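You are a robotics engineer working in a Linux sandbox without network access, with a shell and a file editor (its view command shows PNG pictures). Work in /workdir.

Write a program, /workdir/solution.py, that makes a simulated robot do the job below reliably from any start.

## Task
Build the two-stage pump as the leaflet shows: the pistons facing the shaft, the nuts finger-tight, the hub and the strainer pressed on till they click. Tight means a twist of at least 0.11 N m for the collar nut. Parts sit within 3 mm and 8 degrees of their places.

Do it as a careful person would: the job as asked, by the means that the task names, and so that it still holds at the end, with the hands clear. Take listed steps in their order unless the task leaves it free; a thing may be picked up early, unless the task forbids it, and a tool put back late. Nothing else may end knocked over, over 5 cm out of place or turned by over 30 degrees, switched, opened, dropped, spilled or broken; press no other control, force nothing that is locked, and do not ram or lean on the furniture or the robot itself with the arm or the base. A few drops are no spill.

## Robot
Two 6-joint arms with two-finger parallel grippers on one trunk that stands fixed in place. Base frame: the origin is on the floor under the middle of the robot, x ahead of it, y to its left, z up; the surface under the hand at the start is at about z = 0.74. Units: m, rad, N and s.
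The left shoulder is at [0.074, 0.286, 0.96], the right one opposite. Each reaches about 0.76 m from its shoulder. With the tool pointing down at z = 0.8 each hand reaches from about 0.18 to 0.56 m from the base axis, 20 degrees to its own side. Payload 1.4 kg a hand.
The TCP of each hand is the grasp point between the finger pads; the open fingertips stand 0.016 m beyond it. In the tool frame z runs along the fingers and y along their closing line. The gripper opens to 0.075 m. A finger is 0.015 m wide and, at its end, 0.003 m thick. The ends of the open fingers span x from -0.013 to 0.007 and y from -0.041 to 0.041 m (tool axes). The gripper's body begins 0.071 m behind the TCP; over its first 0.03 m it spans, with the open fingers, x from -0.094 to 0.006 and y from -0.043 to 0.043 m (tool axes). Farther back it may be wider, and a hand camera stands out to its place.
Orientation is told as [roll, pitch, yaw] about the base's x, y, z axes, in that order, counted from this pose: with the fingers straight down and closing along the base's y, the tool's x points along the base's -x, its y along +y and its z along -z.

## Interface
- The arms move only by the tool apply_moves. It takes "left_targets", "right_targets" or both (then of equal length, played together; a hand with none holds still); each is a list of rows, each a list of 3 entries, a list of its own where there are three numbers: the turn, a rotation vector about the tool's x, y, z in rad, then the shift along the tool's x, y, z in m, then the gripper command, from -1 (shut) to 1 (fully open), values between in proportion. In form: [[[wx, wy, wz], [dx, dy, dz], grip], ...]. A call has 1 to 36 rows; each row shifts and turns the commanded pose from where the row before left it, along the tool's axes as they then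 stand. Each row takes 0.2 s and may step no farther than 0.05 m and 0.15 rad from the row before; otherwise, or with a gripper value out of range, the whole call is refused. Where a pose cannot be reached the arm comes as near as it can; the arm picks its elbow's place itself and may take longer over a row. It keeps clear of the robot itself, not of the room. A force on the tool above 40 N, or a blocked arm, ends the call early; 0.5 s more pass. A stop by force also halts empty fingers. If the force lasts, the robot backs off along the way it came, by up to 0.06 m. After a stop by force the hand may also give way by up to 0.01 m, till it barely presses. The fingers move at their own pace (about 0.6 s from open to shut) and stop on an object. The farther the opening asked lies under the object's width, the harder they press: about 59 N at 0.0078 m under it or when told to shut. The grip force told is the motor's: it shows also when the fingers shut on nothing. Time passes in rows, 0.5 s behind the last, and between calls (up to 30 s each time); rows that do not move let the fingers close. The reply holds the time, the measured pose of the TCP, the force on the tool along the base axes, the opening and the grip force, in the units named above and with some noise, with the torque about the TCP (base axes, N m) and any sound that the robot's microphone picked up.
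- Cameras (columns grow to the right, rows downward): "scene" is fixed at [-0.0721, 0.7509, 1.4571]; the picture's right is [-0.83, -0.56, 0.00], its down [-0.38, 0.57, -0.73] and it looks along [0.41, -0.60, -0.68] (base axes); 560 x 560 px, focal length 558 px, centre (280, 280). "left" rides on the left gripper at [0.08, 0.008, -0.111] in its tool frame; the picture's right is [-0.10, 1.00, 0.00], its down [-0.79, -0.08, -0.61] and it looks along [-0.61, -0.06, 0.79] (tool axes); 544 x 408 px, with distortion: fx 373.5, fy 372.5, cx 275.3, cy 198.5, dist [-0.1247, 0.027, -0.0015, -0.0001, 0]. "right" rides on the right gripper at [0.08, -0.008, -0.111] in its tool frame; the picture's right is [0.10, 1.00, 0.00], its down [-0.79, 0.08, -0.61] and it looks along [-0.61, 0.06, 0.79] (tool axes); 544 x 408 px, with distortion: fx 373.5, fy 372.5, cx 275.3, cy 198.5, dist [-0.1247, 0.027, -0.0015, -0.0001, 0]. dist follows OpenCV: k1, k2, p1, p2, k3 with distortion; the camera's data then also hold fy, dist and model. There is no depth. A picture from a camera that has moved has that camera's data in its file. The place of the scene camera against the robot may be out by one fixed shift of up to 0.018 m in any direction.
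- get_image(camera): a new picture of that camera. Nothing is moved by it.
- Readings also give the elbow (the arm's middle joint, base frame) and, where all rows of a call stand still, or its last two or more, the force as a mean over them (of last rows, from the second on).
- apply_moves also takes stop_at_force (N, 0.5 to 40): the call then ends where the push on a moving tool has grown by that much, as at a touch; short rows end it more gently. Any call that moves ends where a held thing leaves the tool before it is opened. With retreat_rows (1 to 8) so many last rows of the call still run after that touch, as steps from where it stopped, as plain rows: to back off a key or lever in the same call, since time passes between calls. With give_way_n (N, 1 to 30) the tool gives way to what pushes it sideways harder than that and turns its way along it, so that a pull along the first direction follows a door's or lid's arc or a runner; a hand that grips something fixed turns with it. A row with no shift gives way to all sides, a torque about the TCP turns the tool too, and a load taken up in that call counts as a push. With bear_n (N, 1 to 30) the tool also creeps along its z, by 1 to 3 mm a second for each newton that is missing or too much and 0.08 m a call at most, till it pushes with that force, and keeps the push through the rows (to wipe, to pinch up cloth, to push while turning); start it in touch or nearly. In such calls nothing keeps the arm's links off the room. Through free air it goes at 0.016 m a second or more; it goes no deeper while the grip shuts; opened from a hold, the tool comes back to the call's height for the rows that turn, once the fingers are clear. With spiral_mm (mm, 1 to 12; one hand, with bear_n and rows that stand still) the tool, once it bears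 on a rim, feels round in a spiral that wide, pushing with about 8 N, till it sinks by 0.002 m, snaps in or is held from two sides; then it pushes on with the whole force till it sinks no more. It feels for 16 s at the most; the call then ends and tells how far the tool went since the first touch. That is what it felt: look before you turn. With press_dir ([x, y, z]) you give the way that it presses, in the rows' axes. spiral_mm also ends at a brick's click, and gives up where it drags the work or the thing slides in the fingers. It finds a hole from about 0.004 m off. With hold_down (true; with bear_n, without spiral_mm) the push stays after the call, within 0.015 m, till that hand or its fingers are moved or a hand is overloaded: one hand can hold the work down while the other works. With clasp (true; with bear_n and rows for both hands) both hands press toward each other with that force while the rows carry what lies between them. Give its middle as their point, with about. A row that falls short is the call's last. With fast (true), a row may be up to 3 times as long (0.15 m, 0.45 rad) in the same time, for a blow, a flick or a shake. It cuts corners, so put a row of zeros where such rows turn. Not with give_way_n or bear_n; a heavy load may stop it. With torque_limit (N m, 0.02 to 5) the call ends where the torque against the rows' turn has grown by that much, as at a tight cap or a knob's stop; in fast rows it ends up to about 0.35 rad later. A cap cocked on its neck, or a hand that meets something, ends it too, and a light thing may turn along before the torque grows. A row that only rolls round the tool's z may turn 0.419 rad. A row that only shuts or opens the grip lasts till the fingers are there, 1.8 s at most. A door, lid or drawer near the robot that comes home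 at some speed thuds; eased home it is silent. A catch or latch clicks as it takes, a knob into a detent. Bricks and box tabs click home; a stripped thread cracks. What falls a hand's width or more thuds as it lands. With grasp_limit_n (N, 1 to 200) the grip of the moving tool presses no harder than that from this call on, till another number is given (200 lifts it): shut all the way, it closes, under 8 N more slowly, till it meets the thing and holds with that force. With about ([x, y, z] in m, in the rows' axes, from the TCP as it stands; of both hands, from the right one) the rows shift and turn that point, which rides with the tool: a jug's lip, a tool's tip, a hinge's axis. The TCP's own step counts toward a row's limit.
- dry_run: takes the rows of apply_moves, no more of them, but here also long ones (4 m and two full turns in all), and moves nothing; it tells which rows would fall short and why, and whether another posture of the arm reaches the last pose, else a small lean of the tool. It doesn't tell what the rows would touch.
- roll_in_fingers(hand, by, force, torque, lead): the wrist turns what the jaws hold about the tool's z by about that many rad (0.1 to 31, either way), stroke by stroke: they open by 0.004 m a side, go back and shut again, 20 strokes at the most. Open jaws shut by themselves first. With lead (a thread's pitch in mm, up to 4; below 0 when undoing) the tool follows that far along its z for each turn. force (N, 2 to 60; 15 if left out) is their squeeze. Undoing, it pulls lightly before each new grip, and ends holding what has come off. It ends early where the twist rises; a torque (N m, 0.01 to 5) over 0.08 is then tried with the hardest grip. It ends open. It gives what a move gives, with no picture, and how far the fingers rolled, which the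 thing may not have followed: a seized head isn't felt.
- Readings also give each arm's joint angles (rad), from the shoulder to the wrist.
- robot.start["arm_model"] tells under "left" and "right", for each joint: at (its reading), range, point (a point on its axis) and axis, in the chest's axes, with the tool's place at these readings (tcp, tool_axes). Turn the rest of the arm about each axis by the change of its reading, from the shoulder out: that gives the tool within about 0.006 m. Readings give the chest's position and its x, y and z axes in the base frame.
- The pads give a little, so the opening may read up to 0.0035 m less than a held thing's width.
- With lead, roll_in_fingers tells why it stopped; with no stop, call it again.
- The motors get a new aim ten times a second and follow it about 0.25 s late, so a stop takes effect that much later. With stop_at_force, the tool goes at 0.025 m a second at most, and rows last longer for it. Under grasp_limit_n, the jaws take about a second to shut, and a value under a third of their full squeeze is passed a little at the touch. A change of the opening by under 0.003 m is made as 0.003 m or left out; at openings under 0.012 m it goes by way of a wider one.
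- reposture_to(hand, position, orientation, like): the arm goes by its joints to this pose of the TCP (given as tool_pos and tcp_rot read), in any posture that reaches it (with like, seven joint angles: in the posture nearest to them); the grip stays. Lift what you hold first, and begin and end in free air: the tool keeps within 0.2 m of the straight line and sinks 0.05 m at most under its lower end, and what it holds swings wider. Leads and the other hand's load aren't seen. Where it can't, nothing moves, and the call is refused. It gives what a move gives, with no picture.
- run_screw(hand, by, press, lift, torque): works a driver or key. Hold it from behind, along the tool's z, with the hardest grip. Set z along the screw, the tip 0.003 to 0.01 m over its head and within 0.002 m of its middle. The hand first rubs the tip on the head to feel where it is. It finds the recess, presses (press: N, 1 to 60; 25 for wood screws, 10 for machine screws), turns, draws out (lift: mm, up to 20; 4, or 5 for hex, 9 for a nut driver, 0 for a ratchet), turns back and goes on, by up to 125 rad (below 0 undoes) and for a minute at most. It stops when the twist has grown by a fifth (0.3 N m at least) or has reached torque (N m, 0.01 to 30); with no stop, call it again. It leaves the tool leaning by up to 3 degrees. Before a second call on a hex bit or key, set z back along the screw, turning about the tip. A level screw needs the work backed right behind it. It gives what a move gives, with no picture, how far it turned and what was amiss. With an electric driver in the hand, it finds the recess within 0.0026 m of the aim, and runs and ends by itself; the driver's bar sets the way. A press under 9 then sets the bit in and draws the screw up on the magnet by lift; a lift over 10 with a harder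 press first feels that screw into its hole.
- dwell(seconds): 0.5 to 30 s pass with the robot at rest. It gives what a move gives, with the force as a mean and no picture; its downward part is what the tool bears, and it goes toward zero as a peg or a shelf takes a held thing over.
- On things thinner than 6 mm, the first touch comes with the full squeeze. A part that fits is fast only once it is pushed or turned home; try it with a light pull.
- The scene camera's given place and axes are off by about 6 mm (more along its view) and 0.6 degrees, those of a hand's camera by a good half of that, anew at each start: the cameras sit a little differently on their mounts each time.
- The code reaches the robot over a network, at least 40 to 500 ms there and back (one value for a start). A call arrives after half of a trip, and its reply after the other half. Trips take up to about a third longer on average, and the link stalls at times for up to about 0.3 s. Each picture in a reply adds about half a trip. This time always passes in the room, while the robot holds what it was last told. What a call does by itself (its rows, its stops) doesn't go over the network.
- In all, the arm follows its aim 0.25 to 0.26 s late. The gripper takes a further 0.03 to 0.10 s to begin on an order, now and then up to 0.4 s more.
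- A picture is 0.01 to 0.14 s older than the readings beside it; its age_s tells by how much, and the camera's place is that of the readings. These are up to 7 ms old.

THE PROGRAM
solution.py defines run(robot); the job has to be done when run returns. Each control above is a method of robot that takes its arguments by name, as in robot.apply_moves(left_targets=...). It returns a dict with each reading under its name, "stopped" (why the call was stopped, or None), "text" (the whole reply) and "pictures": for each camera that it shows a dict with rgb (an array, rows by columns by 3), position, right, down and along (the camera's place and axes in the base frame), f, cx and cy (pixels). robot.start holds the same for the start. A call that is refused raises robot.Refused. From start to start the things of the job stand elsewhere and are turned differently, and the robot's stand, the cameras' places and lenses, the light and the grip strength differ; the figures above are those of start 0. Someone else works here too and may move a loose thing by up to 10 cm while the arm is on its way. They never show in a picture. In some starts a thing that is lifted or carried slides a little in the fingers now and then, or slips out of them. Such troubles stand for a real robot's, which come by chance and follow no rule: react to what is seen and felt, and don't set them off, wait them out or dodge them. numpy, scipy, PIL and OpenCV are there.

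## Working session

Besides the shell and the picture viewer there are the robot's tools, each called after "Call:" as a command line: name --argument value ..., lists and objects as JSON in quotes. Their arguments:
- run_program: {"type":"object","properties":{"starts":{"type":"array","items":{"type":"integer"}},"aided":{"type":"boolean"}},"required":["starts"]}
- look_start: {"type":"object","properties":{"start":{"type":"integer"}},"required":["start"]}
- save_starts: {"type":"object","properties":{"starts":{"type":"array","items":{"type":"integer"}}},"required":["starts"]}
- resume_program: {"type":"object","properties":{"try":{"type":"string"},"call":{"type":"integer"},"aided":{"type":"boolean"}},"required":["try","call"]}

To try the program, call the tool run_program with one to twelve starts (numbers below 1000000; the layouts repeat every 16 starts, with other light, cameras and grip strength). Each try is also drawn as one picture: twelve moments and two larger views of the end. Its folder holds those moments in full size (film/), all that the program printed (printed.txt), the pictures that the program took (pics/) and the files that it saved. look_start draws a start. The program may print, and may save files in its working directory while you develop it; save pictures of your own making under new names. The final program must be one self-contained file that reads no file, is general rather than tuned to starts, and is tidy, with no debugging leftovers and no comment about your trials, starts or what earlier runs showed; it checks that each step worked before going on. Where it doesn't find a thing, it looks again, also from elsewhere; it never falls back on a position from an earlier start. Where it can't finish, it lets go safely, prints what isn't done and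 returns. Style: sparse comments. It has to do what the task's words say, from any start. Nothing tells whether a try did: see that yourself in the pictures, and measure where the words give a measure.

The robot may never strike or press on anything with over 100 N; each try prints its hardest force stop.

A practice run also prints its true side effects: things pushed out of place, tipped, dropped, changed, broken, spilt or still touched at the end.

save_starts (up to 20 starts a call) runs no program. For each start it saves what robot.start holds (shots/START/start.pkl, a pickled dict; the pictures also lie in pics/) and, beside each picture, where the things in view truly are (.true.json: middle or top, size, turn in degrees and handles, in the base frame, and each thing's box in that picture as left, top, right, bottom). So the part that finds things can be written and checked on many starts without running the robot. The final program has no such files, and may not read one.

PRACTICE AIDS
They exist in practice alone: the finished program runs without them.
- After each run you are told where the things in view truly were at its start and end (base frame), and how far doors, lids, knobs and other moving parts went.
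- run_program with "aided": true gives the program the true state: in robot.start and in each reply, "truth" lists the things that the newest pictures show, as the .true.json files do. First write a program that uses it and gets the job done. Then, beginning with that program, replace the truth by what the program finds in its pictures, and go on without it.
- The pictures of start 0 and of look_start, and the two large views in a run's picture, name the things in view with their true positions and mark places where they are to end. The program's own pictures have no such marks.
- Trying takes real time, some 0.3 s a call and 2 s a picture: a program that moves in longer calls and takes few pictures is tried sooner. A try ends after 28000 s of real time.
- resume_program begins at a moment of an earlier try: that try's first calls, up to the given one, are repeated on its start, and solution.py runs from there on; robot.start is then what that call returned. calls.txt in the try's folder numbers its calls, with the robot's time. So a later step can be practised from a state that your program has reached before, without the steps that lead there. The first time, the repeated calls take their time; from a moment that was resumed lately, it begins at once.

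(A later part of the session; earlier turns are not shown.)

```bash
cd /workdir && cat src/80_job.py dev/dbg.py dev/ed.py dev/lib.py dev/t30.py
```

```text
# ---------------------------------------------------------------- the leaflet's steps

STEPS = [IDLER, SHAFT, PLATE, ECCENTRIC, PISTON, PISTON, PISTON, CARRIER, NUT, NUT, NUT,
         BEARING, SPACER, HUB, STRAINER, SPIDER]
SNAPPING = (HUB, STRAINER)


class Job:
    def __init__(self, robot):
        self.arms = [Arm(robot, side) for side in ("left", "right")]
        self.scene = Scene()
        self.survey = Survey(self.arms, self.scene)
        self.planner = Planner(self.arms, self.scene)
        self.handler = Handler(self.survey, self.planner)
        self.done = 0

    def persist(self, action, *arguments):
        """Runs an action, and again after each mishap."""
        for _ in range(6):
            try:
                self.handler.recover()
                return action(*arguments)
            except Trouble as trouble:
                print(f"Trying again: {trouble}.")
                note("TROUBLE", trouble)  #dbg
                reason = trouble
        raise Failure(reason)

    def seat(self, kind):
        on, fitted = self.scene.on_pump, self.scene.fitted
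        if kind is IDLER:
            return Seat(kind, [on(0, -30, 21, yaw) for yaw in turns(30)], 15)
        if kind is SHAFT:
            mesh = 18 * DEG - yaw_of(inv(self.scene.pump) @ fitted(IDLER)[0].pose)
            return Seat(kind, [on(0, 0, 21, mesh + yaw) for yaw in turns(36)], 15, anchor=fitted(IDLER)[0])
        if kind is PLATE:
            return Seat(kind, [on(0, 0, 45.8)], 49.4)
        shaft = (fitted(SHAFT) + [Part(SHAFT, on(z=21))])[0]
        if kind is ECCENTRIC:
            return Seat(kind, [shaft.pose @ flat(1.5 * MM, 0, 42.6 * MM, yaw) for yaw in turns(36)], 13, anchor=shaft)
        if kind is PISTON:
            angle = STUDS[::-1][len(fitted(kind))]
            return Seat(kind, [on(*polar(STUD_RING, angle), 52.8, angle)], 42.4)
        if kind is CARRIER:
            return Seat(kind, [on(0, 0, 78.7, yaw) for yaw in turns(120)], 17)
        if kind is NUT:
            angle = STUDS[::-1][len(fitted(kind))]
            return Seat(kind, [on(*polar(STUD_RING, angle), 86, yaw) for yaw in turns(15)], 9, 6)
        if kind is STRAINER:
            return Seat(kind, [on(-88, 0, 32.6, yaw) for yaw in turns(15)], 13, 6)
        if kind is SPIDER:
            hub = (fitted(HUB) + [Part(HUB, on(z=107))])[0]
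            return Seat(kind, [hub.pose @ flat(0, 0, 13 * MM, yaw) for yaw in turns(60)], 12, 5, 5, hub)
        level, *travel = {BEARING: (65.3, 22.6, 7, 9), SPACER: (76.2, 11.5), HUB: (86, 14, 6)}[kind]
        return Seat(kind, [shaft.pose @ flat(0, 0, level * MM, yaw) for yaw in turns(15)], *travel, anchor=shaft)

    def gather(self, part):
        if part in self.scene.loose():
            self.handler.fetch(self.seat(part.kind), [part])

    def start_thread(self, arm, goal):
        """Turns the nut, still pressed on its stud, as far as the hand easily goes; gives its pose."""
        steps = [-Z * k * NOTCH for k in range(1, 5)]
        cost = pose_costs(arm, NUT, np.array([turned(arm.pose @ arm.hold, step) for step in steps]),
                          [Grasp(inv(arm.hold), 0.013, 0.021)], self.scene.relief([arm.load]))[:, 0]
        aims = [turned(arm.aim, step, goal[:3, 3]) for step, able in zip(steps, np.cumprod(cost < 6)) if able]
        if aims:
            arm.move(aims, torque_limit=TIGHT)
        return flat(*goal[:2, 3], goal[2, 3] + self.handler.height(arm, goal), yaw_of(arm.pose @ arm.hold))

    def install(self, kind):
        """Puts a part in its place; gives it and the arm that did."""
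        handler, seat = self.handler, self.seat(kind)
        plan = handler.fetch(seat)
        arm, part = plan.arm, plan.part
        arm.heard = ""
        goal = handler.insert(arm, seat, plan.goal)
        if kind is NUT:
            goal = self.start_thread(arm, goal)
        for force in (28, 30, 30) if kind in SNAPPING else () if kind is NUT else (10,):
            arm.press(force, 0.01 * (kind in SNAPPING))
            note("  home", handler.height(arm, goal) * 1e3, arm.force, sounds(arm))  #dbg
            if arm.clicked:
                break
        handler.release(arm)
        part.pose, part.fitted = goal, True
        self.scene.sort_out()
        return part, arm

    def inspect(self, part, arm):
        arm.travel(arm.aim, self.scene.relief(), SPAN)
        view = arm.look()
        self.survey.locate(arm, view)
        self.handler.see_fitted(arm, view, part)

    def tighten(self, nut):
        Spanner(self.handler, nut, self.scene.on_pump(z=86)[2, 3]).tighten()

    def push_home(self, part):
        width, force = {BEARING: (22, 12), SPIDER: (8, 14), HUB: (22, 30), STRAINER: (12, 30)}[part.kind]
        if self.handler.push(part, width, force) > 2.5 * MM:
            raise Trouble(f"the {part.kind.name} isn't home")

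    def step(self, kind):
        part, arm = self.persist(self.install, kind)
        if kind is NUT:
            self.persist(self.tighten, part)
        elif kind in (BEARING, SPIDER) or kind in SNAPPING and not arm.clicked:
            self.persist(self.push_home, part)
        else:
            self.persist(self.inspect, part, arm)

    def build(self):
        self.survey.calibrate()
        self.survey.find_parts()
        for part in list(self.planner.shut_in()):
            self.persist(self.gather, part)
        for kind in STEPS:
            self.step(kind)
            self.done += 1

    def clear_off(self):
        """Lets go of everything and takes both hands away from the work."""
        for arm in self.arms:
            self.persist(self.survey.park, arm, self.scene.relief() if self.scene.pump is not None else self.survey.blanket)


def run(robot):
    job = Job(robot)
    job = dbg_start(job)  #dbg
    try:
        job.build()
        print("The pump is built.")
    except (Failure, Trouble, robot.Refused) as reason:
        print(f"Stopped: {reason}. Not done: {', '.join(kind.name for kind in STEPS[job.done:])}.")
    try:
        job.clear_off()
    except (Failure, robot.Refused) as reason:
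        print(f"The hands can't be taken clear: {reason}.")
import os, pickle, time, io, sys
np.set_printoptions(precision=2,suppress=True,linewidth=220)
class Rec:
    def __init__(s,robot,n=0): s.robot=robot; s.start=robot.start; s.n=n; s.Refused=robot.Refused; s.last=robot.start; s.seen=None; s.cpu=time.process_time(); globals().update(CALLS=open('mycalls.txt','w'),LOG=open('log.txt','w'))
    def __getattr__(s,name):
        f=getattr(s.robot,name)
        def call(**kw):
            t0=time.time(); c0=time.process_time(); r=f(**kw); s.n+=1
            rows=kw.get('left_targets') or kw.get('right_targets') or []; side='left' if 'left_targets' in kw else 'right'
            extra=[l[:200] for l in r.get('text','').split('\n') if not l.startswith(('time','left_','right_','chest','left joints','right joints','stops so far'))] if name!='get_image' else ''
            CALLS.write(f"{s.n} {name} {side if rows else ''} rows {len(rows)} {({k:v for k,v in kw.items() if 'targets' not in k})} cpu {c0-s.cpu:.2f} wall {time.time()-t0:.2f} sim {r.get('time_s',0)-s.last['time_s'] if 'time_s' in r else 0:.1f} | {r.get(side+'_tool_pos')} {r.get(side+'_wrist_force')} {r.get(side+'_wrist_torque')} op {r.get(side+'_opening')} | {r.get('stopped') or ''} {extra or ''}\n"); CALLS.flush(); s.cpu=time.process_time()
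            if 'time_s' in r: s.last=r
            if 'truth' in r and r['truth']: s.seen=r['truth']
            return r
        return call
REC=LOG=None; T0=time.time(); SHOWN=[0]
def fmt(a):
    if isinstance(a,(float,np.floating)): return '%.3g'%a
    if isinstance(a,np.ndarray): return '['+' '.join(('%.1f' if np.abs(a).max()>1.5 else '%.3f')%v for v in a.ravel())+']'
    if isinstance(a,list): return ' '.join(fmt(v) for v in a)
    return str(a)
def note(*a): print(f'{REC.n if REC else 0:4d}',*[fmt(v) for v in a],flush=True,file=LOG)
def sounds(arm):
    return [l[:160] for l in arm.reply['text'].split('\n') if not l.startswith(('time','left_','right_','chest','left joints','right joints','stopped in','stops so'))]
def show(view,tag,sights):
    if REC is None: return
    os.makedirs('v',exist_ok=True); SHOWN[0]+=1
    px=[view.edges(*s[1:])[2] for s in sights]
    pickle.dump(dict(rgb=view.rgb,px=px,tag=tag,n=REC.n,pose=view.pose,tool=view.tool,side=view.arm.side,opening=view.opening,mount=view.arm.mount,
       truth=getattr(REC,'seen',None),solids=[(name_of(s[1]),s[2]) for s in sights],others=[(name_of(o[0]),o[1]) for o in sights[0][3]],
       cam=dict(focal=view.focal,centre=view.centre,dist=view.dist),pump=JOB.scene.pump),open(f'v/{REC.n:04d}_{SHOWN[0]:04d}_{tag}.pkl','wb'))
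def named():
    d={'HOUSING':HOUSING}
    for k in KINDS: d['K:'+k.name]=k; d['S:'+k.name]=k.shape
    for n,v in globals().items():
        if isinstance(v,Shape): d[n]=v
    return d
def name_of(o): return next((n for n,v in named().items() if v is o),'?')
def save_state(job,tag):
    ids={id(v):n for n,v in named().items()}; ids[id(REC)]='REC'
    for n,v in globals().items():
        if isinstance(v,type) and v.__module__==Job.__module__: ids[id(v)]='C:'+n
    class P(pickle.Pickler):
        def persistent_id(s,o): return ids.get(id(o))
        def reducer_override(s,o):
            if id(type(o)) in ids: return (object.__new__,(type(o),),{k:({} if k=='_grown' else None if k in('_slopes','_tints') else v) for k,v in o.__dict__.items()})
            return NotImplemented
    P(open(f'state_{tag}.pkl','wb')).dump((REC.n,job)); note('STATE',tag,'real %.0f s'%(time.time()-T0),'sim',REC.last['time_s'])
def load_state(path):
    d=named(); d['REC']=REC
    class U(pickle.Unpickler):
        def persistent_load(s,n): return globals()[n[2:]] if n.startswith('C:') else d[n]
    REC.n,job=U(open(path,'rb')).load(); return job
def truth_parts(T):
    out=[]
    for t in T:
        k=[k for k in KINDS if k.name==t['name']][0]; yaw=(t['yaw']+(90 if k in(PLATE,CARRIER) else 0))*DEG
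        R=rot(Z*yaw) if t['tilt']<45 else rot(Z*(yaw+math.pi/2))@rot(Y*t['tilt']*DEG)
        out.append(Part(k,frame(np.array(t['centre'])-R@k.shape.middle,R)))
        if t['tilt']<45: out[-1].pose[2,3]=t['foot_top_z'][0]
    return out

def dbg_lead(arm):
    if REC: CALLS.write('      lead %s\n'%fmt(gaps(arm.command[None],arm.reading[None])[0]*1e3))

def dbg_start(job):
    global REC,JOB
    REC=Rec(job.arms[0].robot)
    if RESUME:
        job=load_state(RESUME); job.done=getattr(job,'done',len(job.scene.fitted()))
        for a in job.arms: a.__dict__.setdefault('heard',''); a.__dict__.setdefault('failures',[])
        job.scene.ground=Scene().ground
    for a in job.arms: a.robot=REC
    JOB=job; return job

def dbg_build(self):
    if self.scene.pump is None:
        self.survey.calibrate(); save_state(self,"cal")
    if self.survey.views:
        self.survey.find_parts()
        note([(p.kind.name, round(float(p.belief), 1)) for p in self.scene.parts]); save_state(self,"survey")
    for part in list(self.planner.shut_in()) if self.done==0 else ():
        note("GATHER",part.kind.name); self.persist(self.gather,part)
    for kind in STEPS[self.done:]:
        self.step(kind); self.done+=1; save_state(self,str(self.done))
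Job.build=dbg_build
import os
def sub(f,a,b):
    f='/workdir/src/'+f if not f.startswith(('dev','/')) else os.path.join('/workdir',f)
    s=open(f).read(); assert s.count(a)==1,(f,s.count(a),a); open(f,'w').write(s.replace(a,b))
def span(f,a,b,new):
    f='/workdir/src/'+f if not f.startswith(('dev','/')) else os.path.join('/workdir',f)
    s=open(f).read(); assert s.count(a)==1,(f,s.count(a),a); i=s.index(a); j=s.index(b,i) if b else len(s); open(f,'w').write(s[:i]+new+s[j:])
import glob,sys,os,time
sys.path.insert(0,'/workdir/dev')
from dl import *
for _f in sorted(glob.glob('/workdir/src/*.py')):
    exec(compile(open(_f).read(),_f,'exec'),globals())
exec(compile(open('/workdir/dev/dbg.py').read(),'dbg.py','exec'),globals())
def overlay(v,items,s=2,roi=None,col=(255,255,0)):
    im=cv2.resize(v.rgb,None,fx=s,fy=s,interpolation=cv2.INTER_CUBIC)
    for it in items:
        _,_,px,n,w=v.edges(it[0],it[1],it[2] if len(it)>2 else ())
        for u in px:
            q=np.round((u+0.5)*s-0.5).astype(int)
            if s>=4: cv2.circle(im,tuple(int(a) for a in q),1,col,-1)
            else: im[max(q[1],0):q[1]+1+(s>2),max(q[0],0):q[0]+1+(s>2)]=col
    if roi is not None:
        c,r=roi; c=np.round(np.array(c)*s).astype(int); r=int(r*s); im=np.pad(im,((r,r),(r,r),(0,0)))[max(c[1],0):max(c[1],0)+2*r,max(c[0],0):max(c[0],0)+2*r]
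    return im[::-1,::-1]
def state(run,tag='survey'):
    global REC
    class R: n=0
    REC=R(); job=load_state(glob.glob(f'/workdir/runs/{run}*/state_{tag}.pkl')[0]); REC=None
    for a in job.arms: a.offset=np.eye(4)
    for v in job.survey.views: v.arm.place(v)
    return job
def score_scene(sc,truth,verbose=True):
    TP=truth_parts([t for t in truth if t['name']!='gear board']); pairs=[]
    for q in TP:
        c=[(norm((p.middle-q.middle)[:2]),i) for i,p in enumerate(sc.parts) if p.kind is q.kind]
        if c and min(c)[0]<.04: pairs.append((q,sc.parts[min(c)[1]]))
        else: print('MISSING',q.kind.name,q.middle)
    a=np.array([q.middle[:2] for q,p in pairs]); b=np.array([p.middle[:2] for q,p in pairs]); u,_,vt=np.linalg.svd((b-b.mean(0)).T@(a-a.mean(0))); R=u@vt
    e=(b-b.mean(0))-(a-a.mean(0))@R.T; th=math.atan2(R[1,0],R[0,0]); out=[]
    for (q,p),d in zip(pairs,e):
        dy=wrap(yaw_of(p.pose)-yaw_of(q.pose)-th,q.kind.period)/DEG if q.kind.period and q.upright else math.acos(np.clip(p.pose[:3,2]@q.pose[:3,2],-1,1))/DEG
        out.append('%s b%.1f e%.0f z%.0f y%.0f'%(q.kind.name.split()[-1][:4],p.belief,norm(d)*1e3,(p.middle-q.middle)[2]*1e3,dy))
    if verbose: print(' | '.join(out))
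    print('extra',[(p.kind.name,round(p.belief,1),p.middle.round(2)) for p in sc.guesses if p not in [b for a,b in pairs]])
def view_of(run,pat,job=None):
    f=sorted(glob.glob(glob.glob('/workdir/runs/%s*'%run)[0]+'/v/%s'%pat))[0]; v=pickle.load(open(f,'rb'))
    V=View.__new__(View); V.__dict__.update(v['cam']); V.rgb=v['rgb']; V._slopes=V._tints=None; V.opening=v['opening']; V.pose=v['mount']
    mask=np.zeros(V.rgb.shape[:2],np.uint8)
    for side,shape in FINGERS.items():
        for wedge in shape.pieces: cv2.fillConvexPoly(mask,cv2.convexHull(np.round(V.pixels(wedge.corners()*MM+Y*side*V.opening/2)).astype(np.int32)),1)
    V.blocked=cv2.dilate(mask,np.ones((5,5),np.uint8))>0; V.pose=v['pose']; V.tool=v['tool']; V.rec=v
    if job: V.arm=job.arms[v['side']=='right']
    return V
from t20 import *
def desc(p,seat):
    g=p.part.pose@p.grasp.pose
    return '%s%.1f%s%d%s'%('' if p.part.kind is seat.kind else '('+p.part.kind.name+')',p.cost,p.arm.side[0],round(math.asin(-g[2,0])/DEG),'/%d'%round(math.asin(g[2,1])/DEG) if abs(g[2,1])>.05 else '')+('w%d'%(p.grasp.width*1e3) if p.grasp.width!=p.part.kind.grips[0].width else '')+('' if p.final else '>' if tilt_of(p.goal)<.5 else '~>')
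def mkjob(n):
    j=Job.__new__(Job); j.arms,j.scene=setup(n); j.planner=Planner(j.arms,j.scene); return j
if __name__=='__main__':
  for n in map(int,sys.argv[1:]):
    j=mkjob(n); sc,pl=j.scene,j.planner; t=time.time(); out=[]
    for q in list(pl.shut_in()):
        seat=j.seat(q.kind)
        try: p=pl.choose(seat,[q],False); out.append('EARLY '+q.kind.name+' '+desc(p,seat)); p.part.pose=p.goal; sc.sort_out()
        except Trouble: out.append('EARLY NONE '+q.kind.name)
    for kind in STEPS:
        seat=j.seat(kind); s=kind.name.split()[-1][:3]+' '
        for _ in range(4):
            try: p=pl.choose(seat,sc.loose(kind))
            except Trouble as e: s+='NONE' if sc.loose(kind) else '-'; q=(sc.loose(kind)+[Part(kind,0)])[0]; q.pose=seat.goals[0]; q.fitted=True; sc.guesses+=[q]*(q not in sc.guesses); sc.sort_out(); break
            s+=desc(p,seat); p.part.pose=p.goal; p.part.fitted=p.final; sc.sort_out()
            if p.final: break
        if '>' in s or 'NONE' in s or s.endswith('-') or p.cost>3: out.append(s)
    print(n,'%.0fs'%(time.time()-t),', '.join(out),flush=True)
```

```bash
cd /workdir/dev && cat t32.py t33.py t20.py t27.py vv.py | cut -c1-260; ls ../runs | tail -8
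```

```text
from lib import *
def mk(w):
    return gear() + [Prism(circle(11.3), 20, 41.6,sides=w), Prism(circle(9.6, (1.5, 0)), 35, 55.3,sides=w), Prism(circle(7.45), 50, 87.6, GREY,sides=w)] + rod(6, 80, 100, 1.5, GREY,sides=w)
def tumble(v,shape,pose,others,spread,n1=5,n2=10):
    about=frame(carry(pose,shape.middle)); sig=sizes((spread,spread,3),5)
    best=None
    for k in range(n1):
        p=pose@flat(yaw=k*72*DEG); f=Fit([(v,shape,p,others)],about,sig,(6,3,2))
        if not best or f.quality>best[0].quality: best=(f,f.move@p)
    f=best_fit([(v,shape,best[1],others)],about,sig,(4,3,2),scatter(sizes(1.5,2.5),n2))
    return f,f.move@best[1]
ims=[]
for w in (1,.25):
 S=Shape(mk(w),1.2,.5)
 for run,ns,tr in (('022_start11',(97,99,129,135,167),(.4478,-.178,-94.5)),('022_start12',(182,184),(.4995,.1535,89.6))):
  j=state(run); sc=j.scene
  for n in ns:
    v=view_of(run,'%04d*'%n); t=time.time(); out=[]; rng=np.random.default_rng(1)
    for trial in range(4):
        pose=flat(tr[0]+rng.normal()*.002,tr[1]+rng.normal()*.002,TABLE+(.02 if '12' in run else 0),tr[2]*DEG+rng.normal()*.05)@SHAFT.rest(98*DEG)@flat(yaw=18*DEG)
        f,p=tumble(v,S,pose,sc.fixed(),2.5); m=carry(p,S.middle)*1e3
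        out.append('%.2f/%.2f n%d (%.0f %.0f %.0f t%.0f a%.0f)'%(f.quality,f.weakest,f.count,*m,tilt_of(p)/DEG,math.atan2(p[1,2],p[0,2])/DEG))
    print(w,n,*out,'%.1fs'%((time.time()-t)/4))
from lib import *
for run,ns in (('021',(711,713,717)),('022_start0',(729,731,748,750,757))):
  for n in ns:
    v=view_of(run,'%04d*held*'%n); pose=v.rec['solids'][0][1]; y=v.tool[:3,1]; z=pose[:3,2]; x=np.cross(y,z); mid=carry(pose,SPIDER.shape.middle); res=[]
    for sy in (1,.96,.92,.88,.84):
      for sx in (1,1.04,1.08):
        for sz in (1,sx) if sx>1 else (1,):
          S=frame(mid,np.eye(3)+(sy-1)*np.outer(y,y)+(sx-1)*np.outer(x,x)+(sz-1)*np.outer(z,z))@frame(-mid)
          f=best_fit([(v,SPIDER.shape,S@pose,())],frame(mid),sizes(2.5,3),(5,3,2),scatter(sizes(1.5,2),5)); res.append((round(f.quality,2),sy,sx,sz,(carry(inv(v.tool),carry(f.move,mid))*1e3).round(1)))
    print(run,n,'op %.1f'%(v.opening*1e3),res[0],*sorted(res,key=lambda r:-r[0])[:3])
from fake import *
import json
P=pickle.load(open('/workdir/tmp/pumps.pkl','rb'))
def setup(n):
    r=Fake(n); arms=[Arm(r,s) for s in('left','right')]; sc=Scene(); sc.pump=flat(*P[n][:2,3],TABLE); O=sc.on_pump
    T={(t['name'],tuple(t['centre'])):t for f in glob.glob(f'../shots/{n}/pics/*.true.json') for t in json.load(open(f))['things']}
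    sc.guesses=truth_parts([t for t in T.values() if t['name']!='gear board'])+[Part(BOARD,O(0,190,0))]; sc.sort_out()
    sc.patch=ConvexHull(np.vstack([carry(sc.pump,HOUSING.hull)[:,:2]]+[p.middle[:2] for p in sc.parts])).equations
    return arms,sc
if __name__=='__main__':
  for n in range(16):
    arms,sc=setup(n); pl=Planner(arms,sc)
    for p in sc.loose():
        if p.kind is BOARD: continue
        o=sc.relief([p]); c=min(min(pl.picks(a,p,o)[1],default=np.inf) for a in arms)
        if c>3.5:
            g=grasps_of(p.kind,p.pose); poses=p.pose@g; s=''
            for a in arms:
                r0=a.chain.solve(poses)[1]>0
                if r0.any():
                    lift=max(o.rise(p.pose[None],p.kind.cloud,MARGIN)[0],p.kind.height-p.kind.tip)+HEADROOM
                    r1=np.isfinite(strain(a,poses,lift)); b=o.rise(poses,BODY_SKIN,6)<-.004; f=o.rise(poses,finger_cloud(p.kind.width+2*SLACK),1.5)<-.0008
                    s+=f' {a.side} d={norm(p.middle[:2]-a.chain.shoulder[:2]):.3f} reach {r0.sum()} lift{lift*1e3:.0f} {r1.sum()} body {(r0&b).sum()} fing {(r0&f).sum()} all {(r1&b&f).sum()}'
            print(n,p.kind.name,p.middle.round(3),'rel',((p.middle-sc.pump[:3,3])*1e3).round(),'c %.1f'%c,s,flush=True)
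from lib import *
d=glob.glob('/workdir/runs/%s*'%sys.argv[1])[0]; spot=np.array(eval(sys.argv[2])); ims=[]
for f in sorted(glob.glob(d+'/v/*stock*')):
    v=pickle.load(open(f,'rb')); V=View.__new__(View); V.pose=v['pose']; V.__dict__.update(v['cam']); u=V.pixels(spot)
    if 0<u[0]<544 and 0<u[1]<290 and norm(spot-v['pose'][:3,3])<.4:
        im=crop(v['rgb'],u,90,1.7); cv2.putText(im,f.split('/')[-1][:9]+' %.2f'%norm(spot-v['pose'][:3,3]),(3,12),0,.4,(255,80,255),1); ims.append(im)
mont(ims[:15],5,'/workdir/tmp/v.png'); print(len(ims))
import sys; sys.path.insert(0,'/workdir/dev')
from dl import *
# usage: vv.py RUN[_start] name-substrings... [-r radius] [-n cols] [-s scale] [-c] (clean too)
a=sys.argv[1:]; opt={'-r':0,'-n':3,'-s':0}
clean='-c' in a; a=[x for x in a if x!='-c']
for k in opt:
    if k in a: i=a.index(k); opt[k]=float(a[i+1]); del a[i:i+2]
d=sorted(glob.glob('/workdir/runs/%s*'%(a[0] if '_' in a[0] else '%03d_'%int(a[0]))))[0]
fs=[f for p in a[1:] for f in sorted(glob.glob(d+'/v/*')) if (('%04d_'%int(p.split(':')[0]) in f.split('/')[-1][:5] and p.partition(':')[2] in f) if p[0].isdigit() else p in f.split('/')[-1])]
ims=[]
for f in fs:
    v=pickle.load(open(f,'rb')); px=np.vstack(v['px']+[np.zeros((0,2))])
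    if opt['-r']:
        r=opt['-r']; s=opt['-s'] or 210/r; c=(px.min(0)+px.max(0))/2 if len(px) else np.array([272,150]); im=crop(v['rgb'],c,r,s); q=(c+r-px)*s
    else:
        s=opt['-s'] or 1; im=cv2.resize(v['rgb'][:300],None,fx=s,fy=s,interpolation=cv2.INTER_CUBIC)[::-1,::-1].copy(); q=np.array(im.shape[1::-1])-1-((px+.5)*s-.5)
    if clean: ims.append(im.copy())
    for u in np.round(q).astype(int):
        if 0<=u[0]<im.shape[1] and 0<=u[1]<im.shape[0]: im[u[1]:u[1]+1+(s>2.5),u[0]:u[0]+1+(s>2.5)]=(255,255,0)
    cv2.putText(im,f.split('/')[-1][:-4],(3,12),0,.4,(255,80,255),1); ims.append(im)
mont(ims,int(opt['-n']),'/workdir/tmp/v.png'); print(len(ims))
018_start14
019_start14
020_start14
021_start14
022_start0
022_start11
022_start12
022_start6
```

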